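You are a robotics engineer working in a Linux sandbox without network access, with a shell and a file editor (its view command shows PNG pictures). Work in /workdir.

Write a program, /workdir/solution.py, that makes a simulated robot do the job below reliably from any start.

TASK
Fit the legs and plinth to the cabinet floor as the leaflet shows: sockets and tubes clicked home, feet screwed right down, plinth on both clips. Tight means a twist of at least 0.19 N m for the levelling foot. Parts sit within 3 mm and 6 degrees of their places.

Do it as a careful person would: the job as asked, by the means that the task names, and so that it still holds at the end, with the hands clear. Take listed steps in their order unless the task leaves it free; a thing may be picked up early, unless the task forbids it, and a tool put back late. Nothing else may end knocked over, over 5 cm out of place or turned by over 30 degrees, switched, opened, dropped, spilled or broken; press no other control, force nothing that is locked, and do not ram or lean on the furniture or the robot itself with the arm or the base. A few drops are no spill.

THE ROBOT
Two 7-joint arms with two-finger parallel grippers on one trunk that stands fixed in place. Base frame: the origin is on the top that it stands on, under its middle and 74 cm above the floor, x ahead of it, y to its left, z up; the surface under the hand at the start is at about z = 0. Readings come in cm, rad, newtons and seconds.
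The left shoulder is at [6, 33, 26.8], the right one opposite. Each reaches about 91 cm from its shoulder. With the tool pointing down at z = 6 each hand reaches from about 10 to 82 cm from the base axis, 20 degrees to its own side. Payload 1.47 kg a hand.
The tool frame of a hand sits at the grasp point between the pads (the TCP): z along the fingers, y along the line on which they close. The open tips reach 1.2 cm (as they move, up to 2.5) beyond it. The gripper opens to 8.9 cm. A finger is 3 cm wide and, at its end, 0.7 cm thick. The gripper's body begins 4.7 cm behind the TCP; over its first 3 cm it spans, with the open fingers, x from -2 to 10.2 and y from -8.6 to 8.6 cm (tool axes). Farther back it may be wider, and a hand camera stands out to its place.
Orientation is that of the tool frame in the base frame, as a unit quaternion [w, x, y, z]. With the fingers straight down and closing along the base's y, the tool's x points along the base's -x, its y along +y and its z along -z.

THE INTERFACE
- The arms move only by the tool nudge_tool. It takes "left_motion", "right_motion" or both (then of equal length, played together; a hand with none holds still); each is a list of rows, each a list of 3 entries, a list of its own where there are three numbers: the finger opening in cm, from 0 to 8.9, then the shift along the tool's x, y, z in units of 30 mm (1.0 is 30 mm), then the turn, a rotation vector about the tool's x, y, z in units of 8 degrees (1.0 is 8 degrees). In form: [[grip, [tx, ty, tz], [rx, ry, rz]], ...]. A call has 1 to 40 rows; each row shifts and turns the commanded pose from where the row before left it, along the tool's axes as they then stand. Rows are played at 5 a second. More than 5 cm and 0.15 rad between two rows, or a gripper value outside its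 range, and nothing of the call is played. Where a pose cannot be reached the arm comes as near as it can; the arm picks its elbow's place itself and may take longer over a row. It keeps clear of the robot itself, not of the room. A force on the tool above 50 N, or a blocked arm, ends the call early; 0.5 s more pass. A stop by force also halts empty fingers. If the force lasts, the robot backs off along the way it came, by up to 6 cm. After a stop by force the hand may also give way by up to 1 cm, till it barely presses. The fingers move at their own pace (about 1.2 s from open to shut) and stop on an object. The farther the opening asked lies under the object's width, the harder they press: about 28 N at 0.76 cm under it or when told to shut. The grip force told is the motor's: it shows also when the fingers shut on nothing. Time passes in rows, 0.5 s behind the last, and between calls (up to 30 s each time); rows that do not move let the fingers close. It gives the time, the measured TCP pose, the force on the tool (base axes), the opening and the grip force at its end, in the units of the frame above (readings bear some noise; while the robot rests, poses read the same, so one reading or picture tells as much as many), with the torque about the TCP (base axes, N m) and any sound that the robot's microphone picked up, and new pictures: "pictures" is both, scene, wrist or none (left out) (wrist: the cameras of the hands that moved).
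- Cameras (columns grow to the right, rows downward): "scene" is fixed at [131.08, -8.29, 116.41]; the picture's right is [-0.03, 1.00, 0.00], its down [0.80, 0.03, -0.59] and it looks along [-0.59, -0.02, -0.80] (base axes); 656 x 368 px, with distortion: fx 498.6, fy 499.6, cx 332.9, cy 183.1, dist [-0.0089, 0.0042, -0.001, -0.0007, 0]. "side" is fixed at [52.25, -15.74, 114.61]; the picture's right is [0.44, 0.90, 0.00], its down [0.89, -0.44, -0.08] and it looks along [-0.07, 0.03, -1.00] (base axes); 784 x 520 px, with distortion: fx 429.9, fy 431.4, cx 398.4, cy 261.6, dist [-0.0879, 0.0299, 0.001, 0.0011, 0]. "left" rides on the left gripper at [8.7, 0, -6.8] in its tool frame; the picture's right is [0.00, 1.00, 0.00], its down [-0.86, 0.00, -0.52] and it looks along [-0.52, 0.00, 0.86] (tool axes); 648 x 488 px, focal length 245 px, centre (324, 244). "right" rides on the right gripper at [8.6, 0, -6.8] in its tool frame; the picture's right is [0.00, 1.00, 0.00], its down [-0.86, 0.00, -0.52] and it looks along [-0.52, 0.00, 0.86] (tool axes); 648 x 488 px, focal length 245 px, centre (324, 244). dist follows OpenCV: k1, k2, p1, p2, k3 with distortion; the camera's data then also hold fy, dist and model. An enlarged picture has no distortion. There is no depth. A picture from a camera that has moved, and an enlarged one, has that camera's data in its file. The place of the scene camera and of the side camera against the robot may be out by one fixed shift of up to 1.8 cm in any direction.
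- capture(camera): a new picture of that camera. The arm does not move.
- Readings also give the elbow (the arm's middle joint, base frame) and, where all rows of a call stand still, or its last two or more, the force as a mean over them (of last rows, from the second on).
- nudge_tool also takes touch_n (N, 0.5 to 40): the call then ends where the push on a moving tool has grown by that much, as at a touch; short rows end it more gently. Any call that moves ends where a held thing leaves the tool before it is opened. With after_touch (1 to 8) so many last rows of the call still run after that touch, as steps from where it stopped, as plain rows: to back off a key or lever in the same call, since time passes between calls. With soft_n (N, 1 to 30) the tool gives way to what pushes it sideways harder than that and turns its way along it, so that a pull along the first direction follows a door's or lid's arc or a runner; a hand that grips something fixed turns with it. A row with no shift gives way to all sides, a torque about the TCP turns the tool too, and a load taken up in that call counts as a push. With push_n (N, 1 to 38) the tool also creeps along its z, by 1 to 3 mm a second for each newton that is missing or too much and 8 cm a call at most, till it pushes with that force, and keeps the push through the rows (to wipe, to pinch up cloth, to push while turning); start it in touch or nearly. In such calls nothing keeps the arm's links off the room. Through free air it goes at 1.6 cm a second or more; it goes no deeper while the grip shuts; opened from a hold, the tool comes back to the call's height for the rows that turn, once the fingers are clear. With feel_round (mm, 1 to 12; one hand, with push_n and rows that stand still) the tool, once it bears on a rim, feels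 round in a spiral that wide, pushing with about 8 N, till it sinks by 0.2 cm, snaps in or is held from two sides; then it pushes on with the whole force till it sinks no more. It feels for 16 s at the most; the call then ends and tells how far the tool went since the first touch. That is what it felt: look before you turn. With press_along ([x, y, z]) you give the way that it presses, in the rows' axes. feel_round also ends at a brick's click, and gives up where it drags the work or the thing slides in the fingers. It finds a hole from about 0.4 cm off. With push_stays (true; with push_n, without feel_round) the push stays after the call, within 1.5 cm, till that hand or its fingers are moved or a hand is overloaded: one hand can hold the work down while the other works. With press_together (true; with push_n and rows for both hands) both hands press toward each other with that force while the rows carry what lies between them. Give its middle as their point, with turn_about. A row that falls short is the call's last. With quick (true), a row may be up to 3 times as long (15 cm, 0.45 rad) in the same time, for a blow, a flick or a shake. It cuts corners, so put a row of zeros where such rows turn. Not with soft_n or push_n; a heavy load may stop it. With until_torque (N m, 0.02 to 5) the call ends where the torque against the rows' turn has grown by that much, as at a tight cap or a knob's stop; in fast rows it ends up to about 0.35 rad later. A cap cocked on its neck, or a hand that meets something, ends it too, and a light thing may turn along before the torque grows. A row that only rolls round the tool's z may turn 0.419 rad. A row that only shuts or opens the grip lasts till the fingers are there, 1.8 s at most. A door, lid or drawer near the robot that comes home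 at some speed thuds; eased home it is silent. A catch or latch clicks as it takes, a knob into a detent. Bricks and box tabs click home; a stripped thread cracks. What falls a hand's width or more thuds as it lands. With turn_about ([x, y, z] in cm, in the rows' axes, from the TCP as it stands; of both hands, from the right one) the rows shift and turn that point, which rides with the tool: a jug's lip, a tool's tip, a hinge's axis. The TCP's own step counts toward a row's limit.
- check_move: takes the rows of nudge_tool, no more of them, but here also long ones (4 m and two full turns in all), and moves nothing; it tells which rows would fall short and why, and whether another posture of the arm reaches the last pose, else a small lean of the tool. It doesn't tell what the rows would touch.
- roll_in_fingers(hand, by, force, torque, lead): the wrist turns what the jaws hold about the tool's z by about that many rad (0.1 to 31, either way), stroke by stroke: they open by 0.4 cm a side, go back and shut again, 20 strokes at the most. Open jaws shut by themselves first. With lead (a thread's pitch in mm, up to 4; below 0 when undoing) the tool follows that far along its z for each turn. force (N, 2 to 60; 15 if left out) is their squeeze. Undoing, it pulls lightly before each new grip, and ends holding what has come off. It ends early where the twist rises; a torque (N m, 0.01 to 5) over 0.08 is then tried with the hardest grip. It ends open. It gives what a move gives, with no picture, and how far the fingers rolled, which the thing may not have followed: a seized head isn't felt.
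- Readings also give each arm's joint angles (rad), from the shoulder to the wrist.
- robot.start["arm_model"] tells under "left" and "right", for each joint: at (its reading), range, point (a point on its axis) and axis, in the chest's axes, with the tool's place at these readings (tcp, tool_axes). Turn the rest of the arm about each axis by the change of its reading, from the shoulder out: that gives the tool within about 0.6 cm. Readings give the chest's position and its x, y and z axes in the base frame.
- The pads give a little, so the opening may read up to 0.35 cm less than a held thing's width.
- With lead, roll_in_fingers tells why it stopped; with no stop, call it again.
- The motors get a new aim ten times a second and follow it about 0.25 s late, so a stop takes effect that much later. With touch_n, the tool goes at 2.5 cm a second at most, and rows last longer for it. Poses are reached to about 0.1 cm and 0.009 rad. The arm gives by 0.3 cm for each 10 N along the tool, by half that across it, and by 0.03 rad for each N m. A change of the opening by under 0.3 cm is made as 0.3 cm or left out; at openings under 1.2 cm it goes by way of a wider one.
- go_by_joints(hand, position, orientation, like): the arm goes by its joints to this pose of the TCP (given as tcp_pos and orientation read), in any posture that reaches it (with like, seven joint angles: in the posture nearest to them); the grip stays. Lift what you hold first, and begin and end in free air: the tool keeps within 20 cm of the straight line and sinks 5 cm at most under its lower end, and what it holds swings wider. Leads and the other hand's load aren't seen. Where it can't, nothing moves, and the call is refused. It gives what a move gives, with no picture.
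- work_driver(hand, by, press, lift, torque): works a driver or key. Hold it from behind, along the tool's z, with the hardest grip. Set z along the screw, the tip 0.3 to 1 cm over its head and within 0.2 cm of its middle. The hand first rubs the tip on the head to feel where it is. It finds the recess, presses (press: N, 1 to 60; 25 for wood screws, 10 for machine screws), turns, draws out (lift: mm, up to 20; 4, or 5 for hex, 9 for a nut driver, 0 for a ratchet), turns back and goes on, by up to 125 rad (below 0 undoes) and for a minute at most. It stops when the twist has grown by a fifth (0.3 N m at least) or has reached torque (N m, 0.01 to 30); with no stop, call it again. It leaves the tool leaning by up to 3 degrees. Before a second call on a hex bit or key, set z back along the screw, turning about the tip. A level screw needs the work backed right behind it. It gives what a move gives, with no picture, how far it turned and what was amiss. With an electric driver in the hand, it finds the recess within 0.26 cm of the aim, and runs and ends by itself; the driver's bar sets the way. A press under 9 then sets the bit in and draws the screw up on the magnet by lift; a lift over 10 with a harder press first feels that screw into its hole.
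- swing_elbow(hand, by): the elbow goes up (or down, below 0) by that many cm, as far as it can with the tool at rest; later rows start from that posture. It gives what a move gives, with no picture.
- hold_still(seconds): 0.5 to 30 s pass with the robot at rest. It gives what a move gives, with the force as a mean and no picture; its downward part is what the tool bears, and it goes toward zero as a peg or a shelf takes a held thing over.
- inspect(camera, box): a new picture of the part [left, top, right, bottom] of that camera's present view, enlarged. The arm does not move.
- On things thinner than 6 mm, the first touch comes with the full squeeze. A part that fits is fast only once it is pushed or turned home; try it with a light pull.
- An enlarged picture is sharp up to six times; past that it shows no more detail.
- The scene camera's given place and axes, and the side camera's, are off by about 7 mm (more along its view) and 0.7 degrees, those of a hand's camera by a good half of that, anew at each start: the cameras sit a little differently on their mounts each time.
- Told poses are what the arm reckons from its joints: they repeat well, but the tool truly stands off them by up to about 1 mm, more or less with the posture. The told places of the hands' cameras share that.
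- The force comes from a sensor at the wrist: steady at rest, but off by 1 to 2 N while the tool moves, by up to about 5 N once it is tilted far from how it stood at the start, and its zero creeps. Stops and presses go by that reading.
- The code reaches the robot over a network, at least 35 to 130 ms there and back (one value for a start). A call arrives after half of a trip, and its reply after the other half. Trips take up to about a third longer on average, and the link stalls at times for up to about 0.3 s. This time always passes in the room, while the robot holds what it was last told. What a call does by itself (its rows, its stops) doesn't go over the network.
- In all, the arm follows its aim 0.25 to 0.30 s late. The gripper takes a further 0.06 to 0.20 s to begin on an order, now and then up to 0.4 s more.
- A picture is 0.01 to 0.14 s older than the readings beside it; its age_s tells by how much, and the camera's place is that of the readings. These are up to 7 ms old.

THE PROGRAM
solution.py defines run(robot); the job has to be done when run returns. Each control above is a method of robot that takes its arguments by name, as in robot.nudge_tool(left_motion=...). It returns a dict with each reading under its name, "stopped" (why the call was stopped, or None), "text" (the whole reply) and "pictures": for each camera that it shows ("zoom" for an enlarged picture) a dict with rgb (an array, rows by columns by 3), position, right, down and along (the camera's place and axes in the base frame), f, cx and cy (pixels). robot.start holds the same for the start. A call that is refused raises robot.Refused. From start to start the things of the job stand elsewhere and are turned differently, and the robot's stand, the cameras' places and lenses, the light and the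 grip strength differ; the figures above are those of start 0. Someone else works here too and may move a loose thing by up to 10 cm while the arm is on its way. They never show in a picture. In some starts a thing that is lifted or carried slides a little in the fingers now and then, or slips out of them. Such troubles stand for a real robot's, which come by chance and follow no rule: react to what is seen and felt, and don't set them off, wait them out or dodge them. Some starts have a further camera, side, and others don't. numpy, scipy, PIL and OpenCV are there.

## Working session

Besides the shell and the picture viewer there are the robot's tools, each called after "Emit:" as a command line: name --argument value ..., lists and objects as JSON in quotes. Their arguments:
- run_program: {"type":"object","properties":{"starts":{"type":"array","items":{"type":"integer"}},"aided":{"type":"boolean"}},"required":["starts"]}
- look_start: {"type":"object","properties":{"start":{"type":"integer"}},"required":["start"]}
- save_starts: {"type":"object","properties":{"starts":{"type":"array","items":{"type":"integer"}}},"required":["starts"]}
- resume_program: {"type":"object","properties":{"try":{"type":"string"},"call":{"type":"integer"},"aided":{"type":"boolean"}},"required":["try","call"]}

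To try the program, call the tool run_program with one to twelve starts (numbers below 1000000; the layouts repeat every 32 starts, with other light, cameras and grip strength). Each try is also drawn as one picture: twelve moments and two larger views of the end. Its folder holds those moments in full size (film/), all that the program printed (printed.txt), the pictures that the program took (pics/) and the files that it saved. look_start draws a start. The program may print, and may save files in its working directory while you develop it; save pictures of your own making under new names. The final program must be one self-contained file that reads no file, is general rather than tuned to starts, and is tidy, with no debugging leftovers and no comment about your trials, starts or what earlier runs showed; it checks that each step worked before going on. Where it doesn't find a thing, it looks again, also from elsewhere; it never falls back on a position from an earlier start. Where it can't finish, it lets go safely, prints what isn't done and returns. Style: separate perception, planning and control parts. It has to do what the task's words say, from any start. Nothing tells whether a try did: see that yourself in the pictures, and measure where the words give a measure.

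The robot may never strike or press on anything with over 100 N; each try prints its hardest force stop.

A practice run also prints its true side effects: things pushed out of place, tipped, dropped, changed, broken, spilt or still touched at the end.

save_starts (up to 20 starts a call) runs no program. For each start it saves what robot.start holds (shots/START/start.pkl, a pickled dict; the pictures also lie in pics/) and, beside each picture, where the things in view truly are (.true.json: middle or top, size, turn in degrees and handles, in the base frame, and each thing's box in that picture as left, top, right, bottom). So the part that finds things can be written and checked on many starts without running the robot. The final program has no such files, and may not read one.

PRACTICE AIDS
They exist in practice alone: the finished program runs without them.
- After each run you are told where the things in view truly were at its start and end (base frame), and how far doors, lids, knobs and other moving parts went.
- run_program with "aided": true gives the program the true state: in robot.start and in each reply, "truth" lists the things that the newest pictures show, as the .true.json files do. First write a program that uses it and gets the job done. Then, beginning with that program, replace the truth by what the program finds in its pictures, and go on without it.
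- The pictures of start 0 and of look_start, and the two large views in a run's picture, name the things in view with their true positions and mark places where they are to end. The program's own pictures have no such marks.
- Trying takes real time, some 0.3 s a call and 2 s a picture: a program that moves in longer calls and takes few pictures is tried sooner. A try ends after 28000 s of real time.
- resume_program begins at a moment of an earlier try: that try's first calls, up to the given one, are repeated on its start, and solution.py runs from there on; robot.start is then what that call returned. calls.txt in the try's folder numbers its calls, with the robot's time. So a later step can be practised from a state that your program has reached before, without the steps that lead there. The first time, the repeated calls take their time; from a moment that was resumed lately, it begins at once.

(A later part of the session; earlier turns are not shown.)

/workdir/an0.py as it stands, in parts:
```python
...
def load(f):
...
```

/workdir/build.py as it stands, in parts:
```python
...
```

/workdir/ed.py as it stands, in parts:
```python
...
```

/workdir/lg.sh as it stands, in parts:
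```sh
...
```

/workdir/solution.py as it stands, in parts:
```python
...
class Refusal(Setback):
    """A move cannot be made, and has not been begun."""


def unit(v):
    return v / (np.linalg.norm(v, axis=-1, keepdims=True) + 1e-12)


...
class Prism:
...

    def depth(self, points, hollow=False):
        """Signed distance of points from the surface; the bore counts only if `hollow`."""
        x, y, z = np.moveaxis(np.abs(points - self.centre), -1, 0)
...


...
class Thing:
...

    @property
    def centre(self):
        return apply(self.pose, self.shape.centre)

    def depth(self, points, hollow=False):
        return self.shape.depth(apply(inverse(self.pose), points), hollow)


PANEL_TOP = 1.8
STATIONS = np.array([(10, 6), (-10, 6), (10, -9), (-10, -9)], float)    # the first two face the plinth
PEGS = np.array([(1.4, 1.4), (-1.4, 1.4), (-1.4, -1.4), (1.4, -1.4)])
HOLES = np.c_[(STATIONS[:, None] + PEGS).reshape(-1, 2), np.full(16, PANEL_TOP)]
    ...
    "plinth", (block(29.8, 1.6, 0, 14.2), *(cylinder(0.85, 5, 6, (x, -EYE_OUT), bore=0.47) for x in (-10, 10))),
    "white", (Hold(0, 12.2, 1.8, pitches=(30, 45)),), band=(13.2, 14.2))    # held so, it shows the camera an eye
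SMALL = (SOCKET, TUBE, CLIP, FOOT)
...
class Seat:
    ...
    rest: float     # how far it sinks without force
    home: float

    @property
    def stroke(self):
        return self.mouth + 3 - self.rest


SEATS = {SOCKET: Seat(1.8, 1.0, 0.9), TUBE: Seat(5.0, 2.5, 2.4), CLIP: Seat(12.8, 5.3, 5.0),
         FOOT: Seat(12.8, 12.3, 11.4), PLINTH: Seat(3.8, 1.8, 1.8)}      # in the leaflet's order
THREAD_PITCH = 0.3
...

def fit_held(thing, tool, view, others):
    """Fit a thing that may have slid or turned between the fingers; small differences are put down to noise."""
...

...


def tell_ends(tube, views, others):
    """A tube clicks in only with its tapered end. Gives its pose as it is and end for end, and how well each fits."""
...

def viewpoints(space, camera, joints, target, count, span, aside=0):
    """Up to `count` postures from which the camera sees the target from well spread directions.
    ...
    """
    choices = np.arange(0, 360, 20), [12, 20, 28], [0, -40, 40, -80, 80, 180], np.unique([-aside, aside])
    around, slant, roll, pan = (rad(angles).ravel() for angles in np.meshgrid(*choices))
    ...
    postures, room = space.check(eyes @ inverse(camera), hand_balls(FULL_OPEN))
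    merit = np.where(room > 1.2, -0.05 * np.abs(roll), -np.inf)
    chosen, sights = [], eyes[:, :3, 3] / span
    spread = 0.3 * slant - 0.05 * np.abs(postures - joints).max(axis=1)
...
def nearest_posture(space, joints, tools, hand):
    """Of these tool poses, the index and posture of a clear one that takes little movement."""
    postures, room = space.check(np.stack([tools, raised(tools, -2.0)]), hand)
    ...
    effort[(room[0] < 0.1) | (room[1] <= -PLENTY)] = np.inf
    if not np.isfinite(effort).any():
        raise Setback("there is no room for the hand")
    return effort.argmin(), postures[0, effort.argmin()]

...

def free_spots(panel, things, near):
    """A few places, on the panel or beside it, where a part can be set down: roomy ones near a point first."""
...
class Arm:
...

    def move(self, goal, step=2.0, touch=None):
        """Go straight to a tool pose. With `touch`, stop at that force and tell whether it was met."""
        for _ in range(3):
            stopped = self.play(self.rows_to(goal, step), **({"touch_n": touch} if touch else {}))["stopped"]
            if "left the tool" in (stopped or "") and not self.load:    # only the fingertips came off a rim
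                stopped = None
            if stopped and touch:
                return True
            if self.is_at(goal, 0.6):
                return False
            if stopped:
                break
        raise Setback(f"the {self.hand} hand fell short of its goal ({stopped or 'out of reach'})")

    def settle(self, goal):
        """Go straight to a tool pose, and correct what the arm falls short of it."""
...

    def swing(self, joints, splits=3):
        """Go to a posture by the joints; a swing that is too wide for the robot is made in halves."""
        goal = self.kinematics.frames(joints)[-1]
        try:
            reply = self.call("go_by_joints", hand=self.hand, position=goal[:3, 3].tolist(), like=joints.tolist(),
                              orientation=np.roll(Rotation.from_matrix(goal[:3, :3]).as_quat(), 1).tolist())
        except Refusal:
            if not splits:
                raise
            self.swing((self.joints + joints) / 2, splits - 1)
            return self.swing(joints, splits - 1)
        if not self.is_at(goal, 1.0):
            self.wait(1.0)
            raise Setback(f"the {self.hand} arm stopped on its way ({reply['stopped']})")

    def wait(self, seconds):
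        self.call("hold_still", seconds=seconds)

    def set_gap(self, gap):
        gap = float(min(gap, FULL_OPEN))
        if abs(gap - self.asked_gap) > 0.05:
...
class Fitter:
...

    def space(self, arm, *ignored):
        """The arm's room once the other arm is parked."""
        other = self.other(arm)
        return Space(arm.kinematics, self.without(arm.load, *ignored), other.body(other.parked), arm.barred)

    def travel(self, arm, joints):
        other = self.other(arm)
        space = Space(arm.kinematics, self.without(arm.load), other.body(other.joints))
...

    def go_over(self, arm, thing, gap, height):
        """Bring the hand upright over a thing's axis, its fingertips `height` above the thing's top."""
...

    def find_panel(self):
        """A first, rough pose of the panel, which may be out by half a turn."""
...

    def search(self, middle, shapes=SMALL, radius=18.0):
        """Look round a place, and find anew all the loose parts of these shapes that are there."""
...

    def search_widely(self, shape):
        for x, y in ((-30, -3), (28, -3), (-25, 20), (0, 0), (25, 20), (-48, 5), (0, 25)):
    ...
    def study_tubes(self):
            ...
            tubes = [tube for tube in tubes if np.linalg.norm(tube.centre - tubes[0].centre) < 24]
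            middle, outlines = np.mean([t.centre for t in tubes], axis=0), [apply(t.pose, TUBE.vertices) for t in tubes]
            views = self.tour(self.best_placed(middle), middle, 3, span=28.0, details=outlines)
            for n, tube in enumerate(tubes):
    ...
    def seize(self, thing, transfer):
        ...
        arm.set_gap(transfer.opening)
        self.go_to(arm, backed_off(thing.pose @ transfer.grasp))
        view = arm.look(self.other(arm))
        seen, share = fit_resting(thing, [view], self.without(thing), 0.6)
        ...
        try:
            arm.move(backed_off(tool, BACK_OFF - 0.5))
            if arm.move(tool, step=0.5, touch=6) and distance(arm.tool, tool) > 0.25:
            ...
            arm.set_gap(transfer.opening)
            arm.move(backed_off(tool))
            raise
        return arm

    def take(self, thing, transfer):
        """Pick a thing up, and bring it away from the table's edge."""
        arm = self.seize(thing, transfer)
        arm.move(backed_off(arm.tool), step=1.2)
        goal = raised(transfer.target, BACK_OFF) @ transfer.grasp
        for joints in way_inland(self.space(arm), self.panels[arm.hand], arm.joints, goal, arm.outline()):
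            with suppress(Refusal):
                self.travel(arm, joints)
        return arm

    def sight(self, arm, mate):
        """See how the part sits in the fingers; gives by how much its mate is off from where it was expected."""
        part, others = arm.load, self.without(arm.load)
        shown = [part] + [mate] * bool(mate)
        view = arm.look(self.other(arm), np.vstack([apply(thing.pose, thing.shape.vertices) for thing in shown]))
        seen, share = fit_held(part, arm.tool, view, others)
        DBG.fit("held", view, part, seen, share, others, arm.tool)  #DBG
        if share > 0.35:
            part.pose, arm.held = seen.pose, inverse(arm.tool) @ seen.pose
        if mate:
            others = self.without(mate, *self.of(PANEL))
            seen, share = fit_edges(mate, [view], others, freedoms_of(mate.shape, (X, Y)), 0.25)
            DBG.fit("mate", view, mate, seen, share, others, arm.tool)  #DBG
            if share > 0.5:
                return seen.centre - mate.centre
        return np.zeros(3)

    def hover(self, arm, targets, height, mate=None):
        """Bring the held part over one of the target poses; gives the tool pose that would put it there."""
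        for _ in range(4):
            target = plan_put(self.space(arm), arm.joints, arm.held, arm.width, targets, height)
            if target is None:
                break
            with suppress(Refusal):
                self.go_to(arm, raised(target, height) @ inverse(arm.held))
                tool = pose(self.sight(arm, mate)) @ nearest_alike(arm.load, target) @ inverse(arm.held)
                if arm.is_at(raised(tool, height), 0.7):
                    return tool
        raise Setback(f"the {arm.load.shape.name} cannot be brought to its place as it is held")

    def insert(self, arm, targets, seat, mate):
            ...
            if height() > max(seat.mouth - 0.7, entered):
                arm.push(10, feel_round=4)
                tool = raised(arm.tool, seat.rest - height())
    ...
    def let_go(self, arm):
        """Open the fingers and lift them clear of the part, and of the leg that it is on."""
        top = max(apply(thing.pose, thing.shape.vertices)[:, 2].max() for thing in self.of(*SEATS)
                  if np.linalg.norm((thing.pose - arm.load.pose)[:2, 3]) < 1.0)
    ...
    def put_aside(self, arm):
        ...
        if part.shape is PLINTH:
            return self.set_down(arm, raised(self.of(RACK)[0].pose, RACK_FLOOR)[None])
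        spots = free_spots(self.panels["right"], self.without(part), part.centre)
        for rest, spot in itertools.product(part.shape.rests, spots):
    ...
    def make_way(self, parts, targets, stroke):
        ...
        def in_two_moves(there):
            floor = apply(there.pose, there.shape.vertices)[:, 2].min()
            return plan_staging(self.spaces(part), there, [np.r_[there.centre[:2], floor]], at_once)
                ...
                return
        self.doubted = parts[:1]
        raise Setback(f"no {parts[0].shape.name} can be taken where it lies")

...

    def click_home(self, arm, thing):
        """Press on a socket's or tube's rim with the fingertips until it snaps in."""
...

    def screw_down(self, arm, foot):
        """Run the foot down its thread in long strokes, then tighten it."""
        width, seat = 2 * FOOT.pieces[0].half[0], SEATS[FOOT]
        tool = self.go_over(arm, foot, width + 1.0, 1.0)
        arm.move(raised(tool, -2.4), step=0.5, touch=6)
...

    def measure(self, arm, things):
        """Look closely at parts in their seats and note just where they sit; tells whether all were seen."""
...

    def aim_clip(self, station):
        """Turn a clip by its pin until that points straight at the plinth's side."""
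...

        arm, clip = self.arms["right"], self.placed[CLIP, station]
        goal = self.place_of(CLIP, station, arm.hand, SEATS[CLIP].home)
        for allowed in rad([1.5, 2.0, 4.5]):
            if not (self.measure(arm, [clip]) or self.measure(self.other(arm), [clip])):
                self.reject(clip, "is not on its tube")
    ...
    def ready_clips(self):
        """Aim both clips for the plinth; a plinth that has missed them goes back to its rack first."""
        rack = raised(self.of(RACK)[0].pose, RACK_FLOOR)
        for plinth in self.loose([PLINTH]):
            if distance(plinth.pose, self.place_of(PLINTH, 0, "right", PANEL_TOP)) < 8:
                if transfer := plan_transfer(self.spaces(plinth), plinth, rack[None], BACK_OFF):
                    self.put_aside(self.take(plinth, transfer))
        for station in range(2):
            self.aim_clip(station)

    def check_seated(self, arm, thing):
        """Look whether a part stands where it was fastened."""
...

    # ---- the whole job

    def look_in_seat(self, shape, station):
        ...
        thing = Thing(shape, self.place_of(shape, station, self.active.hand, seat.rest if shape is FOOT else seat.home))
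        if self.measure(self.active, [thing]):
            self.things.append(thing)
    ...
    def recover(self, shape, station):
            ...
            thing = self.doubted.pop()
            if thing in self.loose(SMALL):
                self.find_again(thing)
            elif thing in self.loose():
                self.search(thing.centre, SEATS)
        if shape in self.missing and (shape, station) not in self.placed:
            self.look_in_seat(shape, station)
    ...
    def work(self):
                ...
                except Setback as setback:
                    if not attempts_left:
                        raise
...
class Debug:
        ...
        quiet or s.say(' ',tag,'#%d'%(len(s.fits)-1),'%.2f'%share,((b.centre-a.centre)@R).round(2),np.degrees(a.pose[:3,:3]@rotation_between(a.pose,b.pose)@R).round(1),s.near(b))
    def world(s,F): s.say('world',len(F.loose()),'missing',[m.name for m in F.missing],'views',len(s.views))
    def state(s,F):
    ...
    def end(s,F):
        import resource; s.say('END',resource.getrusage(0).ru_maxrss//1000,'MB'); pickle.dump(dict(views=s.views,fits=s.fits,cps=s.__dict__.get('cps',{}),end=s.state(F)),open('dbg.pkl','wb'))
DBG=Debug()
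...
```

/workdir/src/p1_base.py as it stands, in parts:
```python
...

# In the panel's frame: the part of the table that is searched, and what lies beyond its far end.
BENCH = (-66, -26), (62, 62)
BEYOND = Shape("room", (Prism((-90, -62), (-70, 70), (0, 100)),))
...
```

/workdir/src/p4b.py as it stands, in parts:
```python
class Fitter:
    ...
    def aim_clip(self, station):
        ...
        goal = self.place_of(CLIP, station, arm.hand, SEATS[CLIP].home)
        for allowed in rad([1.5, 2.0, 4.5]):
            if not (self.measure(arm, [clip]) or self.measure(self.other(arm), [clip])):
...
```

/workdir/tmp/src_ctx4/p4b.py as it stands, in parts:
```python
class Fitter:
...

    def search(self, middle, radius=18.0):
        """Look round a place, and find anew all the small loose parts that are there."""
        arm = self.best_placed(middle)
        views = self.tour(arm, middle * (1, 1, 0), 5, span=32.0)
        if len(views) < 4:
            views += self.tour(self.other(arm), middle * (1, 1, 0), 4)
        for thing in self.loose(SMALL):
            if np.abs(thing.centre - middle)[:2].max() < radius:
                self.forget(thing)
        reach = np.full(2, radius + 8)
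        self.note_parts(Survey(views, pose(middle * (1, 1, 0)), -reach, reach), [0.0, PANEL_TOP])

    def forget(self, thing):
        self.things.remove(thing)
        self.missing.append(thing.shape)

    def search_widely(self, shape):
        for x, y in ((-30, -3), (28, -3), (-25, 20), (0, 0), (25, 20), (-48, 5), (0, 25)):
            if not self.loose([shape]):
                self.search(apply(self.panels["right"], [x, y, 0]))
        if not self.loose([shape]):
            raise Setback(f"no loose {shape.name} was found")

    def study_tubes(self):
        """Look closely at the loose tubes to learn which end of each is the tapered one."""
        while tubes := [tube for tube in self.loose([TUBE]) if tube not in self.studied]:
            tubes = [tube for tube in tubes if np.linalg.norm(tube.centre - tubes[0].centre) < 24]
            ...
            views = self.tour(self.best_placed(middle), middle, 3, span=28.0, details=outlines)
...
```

```bash
cd /workdir && cp -r src tmp/src_025 && python3 - <<'E'
from ed import *
sub('p1_base','''(Hold(0, 12.2, 1.8, pitches=(30, 45)),), band=(13.2, 14.2))    # held so, it shows the camera an eye''','''(Hold(0, 10.1, 2.0), Hold(0, 11.8, 1.8, pitches=(-30, 30))), band=(13.2, 14.2))''',
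'''    home: float

    @property
    def stroke(self):
        return self.mouth + 3 - self.rest
''','''    home: float
    lead: float = 3.0   # how far above the mouth it is lined up

    @property
    def stroke(self):
        return self.mouth + self.lead - self.rest
''','Seat(3.8, 1.8, 1.8)}      # in','Seat(3.8, 1.8, 1.8, lead=0.6)}      # in',
'"""A move cannot be made, and has not been begun."""','"""A move cannot be made, though nothing was touched."""')
between('p2b','def fit_held','def tell_ends','''def fit_held(thing, tool, views, others):
    """Fit a thing that may have slid or turned between the fingers; small differences are put down to noise."""
    def best(guesses, reach):
        fits = [fit_edges(Thing(shape, guess), views, others, freedoms, reach) for guess in guesses]
        return max(fits, key=lambda fit: fit[1])

    shape, axes, pinch, seen = thing.shape, tool[:3, :3].T, tool @ pose(1.2 * Z), thing
    steady = fit_edges(thing, views, others, freedoms_of(shape, 0.2 * axes), 0.2)[1]
    turns = [axes[1]] + [thing.pose[:3, 2]] * (shape is SOCKET)
    freedoms = freedoms_of(shape, axes * [[1], [0.3], [1]], turns)
    if shape is PLINTH:
        seen = best(raised(seen.pose, np.arange(0, -5, -1.5)), 1.2)[0]
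        seen = best(seen.pose @ pose(np.outer(np.arange(-10, 11, 2), X)), 1.2)[0]
    seen = best(pinch @ turn(Y, rad([0, 7, -7, 15, -15, 25, -25])) @ inverse(pinch) @ seen.pose, 1.2)[0]
    in_depth = pose(np.outer([0, -0.3, 0.3, -0.6, 0.6], unit(seen.centre - views[0].pose[:3, 3])))
    seen, share = best([thing.pose, *in_depth @ seen.pose], 0.4)
    moved = np.linalg.norm(seen.corners - thing.corners, axis=1).max()
    print("   found steady %.2f free %.2f moved %.2f" % (steady, share, moved), ((seen.centre - thing.centre) @ axes.T).round(2))  #DBG
    return (seen, share) if moved > 0.25 and share > steady + 0.1 else (thing, steady)


def fit_seated(thing, views, others):
    """Fit a part in its seat. A clip may have turned on its tube: the turn that explains most edges is taken."""
    def support(fit):
        return (fit[1] - 0.3) * sum(len(visible_edges(fit[0], view, others)[0]) for view in views)

    turns = rad([0, 12, -12, 25, -25, 40, -40, 60, -60] if thing.shape is CLIP else [0])
    return max((fit_resting(Thing(thing.shape, guess), views, others, 0.6) for guess in thing.pose @ turn(Z, turns)),
               key=support)


''')
sub('p1_base','''    def depth(self, points, hollow=False):
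        return self.shape.depth(''','''    @property
    def corners(self):
        return apply(self.pose, self.shape.vertices)

    @property
    def top(self):
        """The middle of its highest face."""
        return self.corners[self.corners[:, 2] > self.corners[:, 2].max() - 0.3].mean(axis=0)

    def depth(self, points, hollow=False):
        return self.shape.depth(''')
sub('p3a','def viewpoints(space, camera, joints, target, count, span, aside=0):','def viewpoints(space, camera, joints, target, count, span=42.0, aside=0, slants=(12, 20, 28)):',
'[12, 20, 28], [0, -40','slants, [0, -40',
'''    merit = np.where(room > 1.2, -0.05 * np.abs(roll), -np.inf)
''','''    hidden = np.any([hidden_by(thing, eyes[:, :3, 3], target + Z, 0.6) for thing in space.things], axis=0)
    merit = np.where(room > 1.2, -0.05 * np.abs(roll) - 0.6 * hidden, -np.inf)
''')
between('p4a','    def move(self','    def settle','''    def move(self, goal, step=2.0, touch=None):
        """Go straight to a tool pose. With `touch`, stop at that force and tell whether it was met."""
        for _ in range(3):
            stopped = self.play(self.rows_to(goal, step), **({"touch_n": touch} if touch else {}))["stopped"]
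            if "left the tool" in (stopped or ""):      # the fingers still hold it, or only came off a rim
                stopped = self.wait(0.5)
            if stopped and touch:
                return True
            if self.is_at(goal, 0.6):
                return False
            if stopped:
                raise Setback(f"the {self.hand} hand fell short of its goal ({stopped})")
        raise Refusal(f"the {self.hand} hand cannot get to its goal")

''')
between('p4a','    def swing(self','    def wait','''    def swing(self, joints, splits=3):
        """Go to a posture by the joints. A swing that the robot refuses is made in halves, a short one straight."""
        goal = self.kinematics.frames(joints)[-1]
        try:
            reply = self.call("go_by_joints", hand=self.hand, position=goal[:3, 3].tolist(), like=joints.tolist(),
                              orientation=np.roll(Rotation.from_matrix(goal[:3, :3]).as_quat(), 1).tolist())
        except Refusal:
            if np.abs(joints - self.joints).max() < 0.25:
                return self.move(goal)
            if not splits:
                raise
            self.swing((self.joints + joints) / 2, splits - 1)
            return self.swing(joints, splits - 1)
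        if not self.is_at(goal, 1.0):
            self.wait(1.0)
            if not (splits and "left the tool" in (reply["stopped"] or "")):
                raise Setback(f"the {self.hand} arm stopped on its way ({reply['stopped']})")
            self.swing(joints, splits - 1)

''')
sub('p4a','splits=3','splits=5','''                stopped = self.wait(0.5)
''','''                self.wait(0.5)
                stopped = None
''')
between('p4b','    def space(self','    def travel','''    def space(self, arm, *ignored):
        """The arm's room once the other arm, unless it holds something, is parked."""
        other = self.other(arm)
        body = other.body(other.joints if other.load else other.parked)
        return Space(arm.kinematics, self.without(arm.load, *ignored), body, arm.barred)

''')
between('p4b','    def go_over','    def find_panel','''    def go_over(self, thing, gap):
        """Bring a hand upright over a thing's axis, its fingertips 1 cm above the top; gives the arm and the pose."""
        top = thing.pose @ pose((2 * thing.shape.centre[2] + tip_reach(gap) + 1.0) * Z)
        tools = top @ turn(Z, rad(np.arange(0, 360, 15))) @ DOWN
        for arm in (self.active, self.other(self.active)):
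            if found := nearest_posture(self.space(arm), arm.joints, tools, hand_balls(gap)):
                self.active = arm
                self.park(self.other(arm))
                arm.set_gap(gap)
                self.travel(arm, found[1])
                return arm, tools[found[0]]
        raise Setback(f"there is no room for a hand over the {thing.shape.name}")

    # ---- finding things

    def tour(self, arm, target, count, details=(None,), **placing):
        """Views of a target from several sides: at each, one enlarged round each set of points in `details`."""
        postures = viewpoints(self.space(arm), arm.camera.told, arm.joints, target, count, **placing)
        views, other = [], self.other(arm)
        if postures and not other.load:
            self.park(other)
        for joints in postures:
            with suppress(Refusal):
                self.travel(arm, joints)
                arm.set_gap(FULL_OPEN)
                views += [arm.look(other, points) for points in details]
        return views

''')
sub('p3a','''    """Of these tool poses, the index and posture of a clear one that takes little movement."""''','''    """Of these tool poses, the index and posture of a clear one that takes little movement; or None."""''',
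'''    if not np.isfinite(effort).any():
        raise Setback("there is no room for the hand")
    return effort.argmin(), postures[0, effort.argmin()]''','''    return (effort.argmin(), postures[0, effort.argmin()]) if np.isfinite(effort).any() else None''')
between('p4b','    def search(self','    def search_widely','''    def search(self, middle, radius=18.0):
        """Look round a place, and find anew all the small loose parts that are there."""
        arm = self.best_placed(middle)
        views = self.tour(arm, middle * (1, 1, 0) + 3 * Z, 5, span=30.0)
        if len(views) < 4:
            views += self.tour(self.other(arm), middle * (1, 1, 0), 4)
        for thing in self.loose(SMALL):
            if np.abs(thing.centre - middle)[:2].max() < radius:
                self.forget(thing)
        reach = np.full(2, radius + 8)
        DBG.search(self, views, middle)  #DBG
        self.note_parts(Survey(views, pose(middle * (1, 1, 0)), -reach, reach), [0.0, PANEL_TOP])

    def forget(self, thing):
        self.things.remove(thing)
        self.missing.append(thing.shape)

    def find_again(self, thing):
        if thing.shape is PLINTH:
            return self.find_plinth(thing)
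        self.forget(thing)
        self.search(thing.centre)

    def find_plinth(self, plinth):
        """Find where the plinth stands; until then, the arms keep clear of its last place."""
        views, others = [], self.without(plinth, *self.of(RACK, CLIP))
        for middle in (plinth.top, self.of(RACK)[0].centre, self.of(PANEL)[0].centre):
            views += self.tour(self.arms["right"], middle, 4, span=40.0)
            if found := Survey(views, self.panels["right"], *BENCH).find([PLINTH], others, [0.0, PANEL_TOP]):
                plinth.pose = found[0].pose
                return
        raise DeadEnd("the plinth was not found standing anywhere")

''')
sub('p1_base','''def unit(v):''','''class DeadEnd(Setback):
    """Trying again will not help."""


def unit(v):''')
sub('p4b','''        self.go_to(arm, backed_off(thing.pose @ transfer.grasp))
''','''        away = BACK_OFF + 4 * (thing.shape is PLINTH)
        self.go_to(arm, backed_off(thing.pose @ transfer.grasp, away))
''','backed_off(tool, BACK_OFF - 0.5)','backed_off(tool, away - 0.5)',
'''            arm.move(backed_off(tool))
            raise''','''            arm.move(backed_off(tool, away))
            arm.barred.append(arm.joints)
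            raise''',
'''        self.doubted = parts[:1]
''','''        for arm in self.arms.values():
            arm.barred.clear()
        self.doubted = parts[:1]
''',
'''            middle, outlines = np.mean([t.centre for t in tubes], axis=0), [apply(t.pose, TUBE.vertices) for t in tubes]
''','''            middle, outlines = np.mean([tube.centre for tube in tubes], axis=0), [tube.corners for tube in tubes]
''',
'apply(thing.pose, thing.shape.vertices)[:, 2].max() for thing in self.of(*SEATS)','thing.top[2] for thing in self.of(*SEATS)',
'apply(there.pose, there.shape.vertices)[:, 2].min()','there.corners[:, 2].min()',
'arm.push(10, feel_round=4)','arm.push(8, feel_round=4)',
'''            return self.set_down(arm, raised(self.of(RACK)[0].pose, RACK_FLOOR)[None])
''','''            rack = raised(self.of(RACK)[0].pose, RACK_FLOOR)
            self.carry_low(arm, rack)
            return self.set_down(arm, rack[None])
''',
'''                    self.put_aside(self.take(plinth, transfer))
''','''                    self.put_aside(self.seize(plinth, transfer))
                    self.find_plinth(plinth)
''',
'''            if thing in self.loose(SMALL):
                self.find_again(thing)
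            elif thing in self.loose():
                self.search(thing.centre, SEATS)
''','''            if thing in self.loose():
                self.find_again(thing)
''','self.measure(self.active, [thing])','self.measure(thing)',
'                    if not attempts_left:','                    if not attempts_left or isinstance(setback, DeadEnd):')
between('p4b','    def take(self','    def hover','''    def take(self, thing, transfer):
        """Pick a thing up, and bring it away from the table's edge."""
        arm = self.seize(thing, transfer)
        if thing.shape is PLINTH:
            self.carry_low(arm, transfer.target)
            return arm
        arm.move(backed_off(arm.tool), step=1.2)
        goal = raised(transfer.target, BACK_OFF) @ transfer.grasp
        for joints in way_inland(self.space(arm), self.panels[arm.hand], arm.joints, goal, arm.outline()):
            with suppress(Refusal):
                self.travel(arm, joints)
        return arm

    def carry_low(self, arm, target):
        """Carry the plinth to beside its target, slowly and so low that it cannot fall out of the fingers' reach."""
        def level(T):
            return pose([*T[:2, 3], seat.rest + seat.stroke]) @ turn(Z, heading(T)) @ inverse(arm.held)

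        def lift():
            arm.move(level(arm.load.pose), step=0.6)
            self.watch(arm)
            arm.move(level(arm.load.pose), step=0.6)

        seat = SEATS[PLINTH]
        lift()
        for stop in plinth_lane(self.place_of(PLINTH, 0, arm.hand, seat.rest), arm.load.pose, target):
            for tries_left in range(3, -1, -1):
                if not arm.move(level(stop), step=1.0, touch=5):
                    break
                DBG.say(" carry stopped", arm.load.centre.round(1), arm.readings[arm.hand + "_contact_force"])  #DBG
                if not tries_left:
                    raise Setback("the plinth meets something on its way")
                lift()
            DBG.say(" carried", arm.joints.round(2), arm.readings[arm.hand + "_contact_force"])  #DBG
        lift()

    def note_hold(self, arm, views, frame=pose()):
        """Note how the load sits in the fingers; `frame` leads from the arm's reckoning to that of the views."""
        part, others = Thing(arm.load.shape, frame @ arm.load.pose), self.without(arm.load)
        seen, share = fit_held(part, frame @ arm.tool, views, others)
        for view in views: DBG.fit("held", view, part, seen, share, others, arm.tool, view is not views[0])  #DBG
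        if share > 0.35:
            arm.load.pose = inverse(frame) @ seen.pose
            arm.held = inverse(arm.tool) @ arm.load.pose

    def watch(self, arm):
        """See with the other arm's camera how the load sits in the fingers."""
        other, part = self.other(arm), arm.load
        if views := self.tour(other, part.centre, 2, details=[part.corners], span=46.0, slants=(40, 48, 56)):
            self.note_hold(arm, views, self.panels[other.hand] @ inverse(self.panels[arm.hand]))
        self.park(other)

    def sight(self, arm, mate):
        """See how the part sits in the fingers; gives by how much its mate is off from where it was expected."""
        if arm.load.shape is PLINTH:
            self.watch(arm)
            return np.zeros(3)
        view = arm.look(self.other(arm), np.vstack([thing.corners for thing in (arm.load, mate) if thing]))
        self.note_hold(arm, [view])
        if mate:
            others = self.without(mate, *self.of(PANEL))
            seen, share = fit_edges(mate, [view], others, freedoms_of(mate.shape, (X, Y)), 0.25)
            DBG.fit("mate", view, mate, seen, share, others, arm.tool)  #DBG
            if share > 0.62:
                return seen.centre - mate.centre
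        return np.zeros(3)

''')
sub('p3b','def free_spots(','''def plinth_lane(place, start, target):
    """The poses that the plinth passes on its way from its rack round the legs to beside its place, or back."""
    lane = list(place @ pose([(-33, -9, 0), (-30, 2.5, 0), (0, 2.5, 0)]))
    nearest = np.argmin(distance(np.array(lane), start))
    if distance(target, place) < 8:
        return lane[nearest:]
    return lane[nearest::-1] * bool(distance(start, target) > 5) + [target]


def free_spots(''')
between('p4b','    def click_home','    def screw_down','''    def click_home(self, thing):
        """Press on a socket's or tube's rim with the fingertips until it snaps in."""
        wall = thing.shape.pieces[0]
        arm, tool = self.go_over(thing, round(wall.half[0] + wall.bore - 0.8, 1))
        arm.clicks = 0
        on_rim = arm.move(raised(tool, -1.6), step=0.3, touch=4) and arm.is_at(raised(tool, -1.0), 0.6)
        z0 = arm.tool[2, 3]  #DBG
        for force in (25, 31, 38):
            if on_rim and not arm.clicks:
                arm.push(force, soft_n=2)
                DBG.say(" press", force, arm.clicks, round(z0 - tool[2, 3], 2), round(arm.tool[2, 3] - tool[2, 3], 2))  #DBG
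        if on_rim and not arm.clicks:
            arm.move(raised(arm.tool, -0.25), step=0.04, touch=6)
        arm.move(raised(tool, 2.0))
        if not arm.clicks:
            self.reject(thing, "did not click")

''')
sub('p4b','def screw_down(self, arm, foot)','def screw_down(self, foot)','tool = self.go_over(arm, foot, width + 1.0, 1.0)','arm, tool = self.go_over(foot, width + 1.0)',
'''            if not (self.measure(arm, [clip]) or self.measure(self.other(arm), [clip])):''','''            if not self.measure(clip):''',
'''        arm, clip = self.arms["right"], self.placed[CLIP, station]
        goal = self.place_of(CLIP, station, arm.hand, SEATS[CLIP].home)''','''        clip, goal = self.placed[CLIP, station], self.place_of(CLIP, station, "right", SEATS[CLIP].home)''')
between('p4b','    def measure','    def aim_clip','''    def measure(self, thing):
        """Look closely at a part in its seat and note just where it sits; tells whether it was seen there."""
        for arm in (self.arms["right"], self.arms["left"]):
            views = self.tour(arm, thing.top, 3, details=[thing.corners], span=27.0)
            seen, share = fit_seated(thing, views, self.without(thing))
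            for view in views: DBG.fit("meas", view, thing, seen, share, self.without(thing), self.panels[arm.hand], view is not views[0])  #DBG
            if share > 0.45 and distance(seen.pose, thing.pose) < 0.5:
                thing.pose = seen.pose
                return True
        return False

''')
between('p4b','    def check_seated','    # ---- the whole job','''    def check_seated(self, thing):
        """Look whether a part stands where it was fastened."""
        view = self.active.look(self.other(self.active), thing.corners)
        seen, share = fit_resting(thing, [view], self.without(thing), 0.6)
        DBG.fit("seat", view, thing, seen, share, self.without(thing))  #DBG
        if not (share > 0.5 and distance(seen.pose, thing.pose) < 0.4 or self.measure(thing)):
            self.reject(thing, "is not in its place")

    def check_plinth(self, plinth):
        """Look whether both pins stand in the plinth's eyes."""
        clips = [self.placed[CLIP, n] for n in range(2)]
        if not self.measure(plinth):
            self.reject(plinth, "is not in its place")
        for clip in clips:
            self.measure(clip)
        pins = np.array([apply(clip.pose, PIN_OUT * Y) for clip in clips])
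        eyes = apply(plinth.pose, grid(STATIONS[:2, 0], [-EYE_OUT], [0]))
        DBG.say(" pin-eye", (pins - eyes).round(2).tolist())  #DBG
        if np.linalg.norm((pins - eyes)[:, :2], axis=1).max() > 0.8:
            self.reject(plinth, "is not on both pins")

    def fit(self, shape, station):
        """One step of the leaflet: bring a part, fasten it and check it."""
        if (shape, station) not in self.placed:
            if shape is PLINTH:
                self.ready_clips()
            self.bring(shape, station)
        thing = self.placed[shape, station]
        if shape in (SOCKET, TUBE) and not self.active.clicks:
            self.click_home(thing)
        elif shape is FOOT:
            self.screw_down(thing)
        thing.pose[2, 3] = SEATS[shape].home
        if shape is CLIP:
            self.aim_clip(station)
        elif shape is PLINTH:
            self.check_plinth(thing)
        else:
            self.check_seated(thing)

''')
sub('dbg','    def world(s,F):','''    def search(s,F,views,middle): s.notes.append(dict(call=s.n,views=[v.index for v in views],middle=middle,things=s.pack(F.things),missing=[m.name for m in F.missing]))
    def world(s,F):''','fits=s.fits,cps','fits=s.fits,notes=s.notes,cps')
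E
python3 build.py
for s in 1 11 16; do grep CHECK runs/025_start$s/dbg.txt | tail -1; grep -c REFUS runs/025_start$s/dbg.txt; done; python3 -m pyflakes solution.py 2>&1 | head -5; python3 tmp/sim.py plinth 3 4 5
```

```text
2035 lines
485 t868 CHECKPOINT plinth
1
533 t938 CHECKPOINT plinth
1
542 t1014 CHECKPOINT plinth
1
python3.13: No module named pyflakes
3 pR(0/0 p0 r1.00/1.50) 0s
4 pR(0/0 p0 r1.00/1.50) 0s
5 pR(0/0 p0 r1.00/1.50) 0s
```

```bash
cd /workdir && for d in runs/02[45]*; do echo $d $(grep -c REFUS $d/dbg.txt) $(grep "CHECKPOINT plinth" $d/dbg.txt); done | grep plinth | grep " 0 "
```

```text
runs/024_start18 0 495 t897 CHECKPOINT plinth
runs/024_start3 0 484 t879 CHECKPOINT plinth
runs/024_start9 0 551 t1084 CHECKPOINT plinth
runs/025_start18 0 549 t1011 CHECKPOINT plinth
runs/025_start4 0 522 t868 CHECKPOINT plinth
runs/025_start5 0 527 t905 CHECKPOINT plinth
```

```bash
cd /workdir && echo "025_start5 527" > tmp/resume.txt
```

```text
(no output)
```

Emit:
resume_program --try "025_start5" --call 527

```text
start 5: the program ran to its end; ended at 1071 s after 92 calls; force stops 0; side effects: none; picture: runs/026_start5/film.png
truly, at the start (base frame, cm): plinth clip middle [36.0, 16.1, 1.9], turned 54.0 degrees; plinth clip middle [13.7, 22.8, 1.9], turned 8.0 degrees; plinth board middle [69.3, -40.3, 7.5], turned 45.0 degrees; leg socket middle [25.7, 5.7, 2.1], turned 33.0 degrees; leg tube middle [69.6, -18.5, 5.2], turned 127.0 degrees; levelling foot middle [34.2, -32.5, 2.5], turned -72.0 degrees; leg socket middle [22.0, 12.9, 2.1], turned 120.0 degrees; leg tube middle [76.2, -24.9, 1.5], turned 57.0 degrees; levelling foot middle [50.0, -36.1, 2.5], turned -15.0 degrees; leg socket middle [12.9, -4.2, 2.1], turned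 -47.0 degrees; leg tube middle [59.9, -22.7, 1.5], turned 57.0 degrees; levelling foot middle [75.0, -44.1, 2.5], turned 112.0 degrees; leg socket middle [12.3, 6.9, 2.1], turned 149.0 degrees; leg tube middle [69.2, -29.3, 1.5], turned -106.0 degrees; levelling foot middle [51.0, -48.2, 2.5], turned 18.0 degrees; cabinet floor panel middle [40.4, -11.2, 0.9], turned 135.0 degrees
truly, at the end (base frame, cm): plinth clip middle [42.2, -23.5, 6.9], turned 135.0 degrees; plinth clip middle [28.1, -9.3, 6.9], turned 135.0 degrees; plinth board middle [32.4, -19.0, 8.9], turned 135.0 degrees; leg socket middle [43.2, -22.5, 3.0], turned -45.0 degrees; leg tube middle [29.1, -8.3, 7.6], turned 137.0 degrees; levelling foot middle [29.1, -8.3, 13.9], turned -66.0 degrees; leg socket middle [53.9, -12.0, 3.0], turned 44.0 degrees; leg tube middle [53.9, -12.0, 7.6], turned -43.0 degrees; levelling foot middle [39.8, 2.3, 13.9], turned -3.0 degrees; leg socket middle [39.8, 2.3, 3.0], turned -45.0 degrees; leg tube middle [39.8, 2.3, 7.6], turned 95.0 degrees; levelling foot middle [43.2, -22.5, 13.9], turned 117.0 degrees; leg socket middle [29.1, -8.3, 3.0], turned 134.0 degrees; leg tube middle [43.2, -22.5, 7.6], turned -33.0 degrees; levelling foot middle [53.9, -12.0, 13.9], turned 29.0 degrees; cabinet leaflet middle [38.4, -59.7, 13.3], turned 132.0 degrees
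```

```bash
cd /workdir && d=$(ls -t runs | head -1); echo $d; ./lg.sh $d 'CHECK' 150 | sed 's/(Hold(piece=\([0-9]\).*))/p\1/'
```

```text
026_start5
529 t0 CHECKPOINT plinth
536 t916 meas #0 0.68 [0.08 -0.1 0.] [0. 0. -0.6] 
542 t925 meas #3 0.78 [0.06 0.04 -0.] [0. 0. -0.7] 
542 t925 take clip [42.2 -23.4 6.7] right p2, '0.79 0.79') [8. 8.]
546 t934 pre #6 0.66 [0.02 0.02 0.] [0. 0. 0.3] 
560 t952 meas #7 0.77 [0.09 0.11 0.] [0. 0. -1.5] 
560 t952 take plinth [69.3 -40.2 7.5] right p0, '1.00 1.50') [0. 0.]
563 t957 pre #10 0.97 [0. -0.03 -0.] [0. 0. -0.] 
572 t974 found steady 0.61 free 0.79 moved 0.33 [0.01 0.04 0.31]
572 t974 held #11 0.79 [0.01 0.04 0.31] [-0. 0.1 -0.] 
575 t985 carried [-0.31 0.34 0.28 1.78 -0.11 1.04 -2.34] [0.7, -0.8, -4.1]
576 t990 carried [-0.44 0.03 0.22 2.17 -0.01 0.94 -2.56] [0.3, -0.8, -4.3]
577 t1003 carried [-0.03 -0.76 0.46 2.78 0.35 1.1 -2.2] [0.3, -0.6, -4.5]
583 t1013 found steady 0.63 free 0.68 moved 0.26 [0.16 -0.02 -0.16]
583 t1013 held #13 0.63 [0. 0. 0.] [0. 0. 0.] 
591 t1030 found steady 0.45 free 0.85 moved 0.31 [0.18 -0.03 -0.23]
591 t1030 held #15 0.85 [0.18 -0.03 -0.23] [0. -0.1 -0.] 
596 t1040 enter 2.75 False
606 t1053 meas #17 0.89 [0.05 0.05 0.] [0. 0. 0.] 
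612 t1060 meas #20 0.55 [0.08 -0.03 0.] [0. 0. 2.2] 
618 t1068 meas #23 0.73 [-0.01 0.04 0.] [0. 0. 1.4] 
618 t1068 pin-eye [[0.12, -0.01, 3.2], [0.08, -0.08, 3.2]]
618 t1068 END 174 MB
```

```bash
cd /workdir && python3 - <<'E'
from ed import *
sub('p1_base','''
# In the panel's frame: the part''','''LEGS = Shape("legs", tuple(cylinder(*size, tuple(at)) for at in STATIONS for size in ((1.555, 6.6, 12.8), (2.79, 15.7, 16.3))))

# In the panel's frame: the part''')
between('p4b','    def watch','    def sight','''    def watch(self, arm):
        """See with the other arm's camera how the plinth sits in the fingers; the legs tie the two arms together."""
        other = self.other(arm)
        legs = Thing(LEGS, self.panels[other.hand])
        shown = np.vstack([arm.load.corners, legs.corners])
        if views := self.tour(other, arm.load.centre, 2, details=[shown], span=46.0, slants=(40, 48, 56)):
            seen, share = fit_edges(legs, views, [arm.load], freedoms_of(LEGS, (X, Y, Z)), 0.4)
            DBG.fit("legs", views[0], legs, seen, share, [arm.load], arm.tool)  #DBG
            self.note_hold(arm, views, (seen if share > 0.4 else legs).pose @ inverse(self.panels[arm.hand]))
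        self.park(other)

''')
sub('p4b','rad([1.5, 2.0, 4.5])','rad([2.5, 2.5, 4.5])',
'''            DBG.say(" carried", arm.joints.round(2), arm.readings[arm.hand + "_contact_force"])  #DBG
''','''            DBG.say(" carried", arm.joints[2], self.space(arm).room_at(arm.joints[None], arm.outline()))  #DBG
            with suppress(Refusal):
                self.go_to(arm, arm.tool)       # brings the elbow back up
''')
sub('p2b','if moved > 0.25 and share','if moved > 0.22 + shape.reach / 90 and share')
E
python3 build.py; echo 0.12 > tmp/drop.txt
```

```text
2042 lines
```

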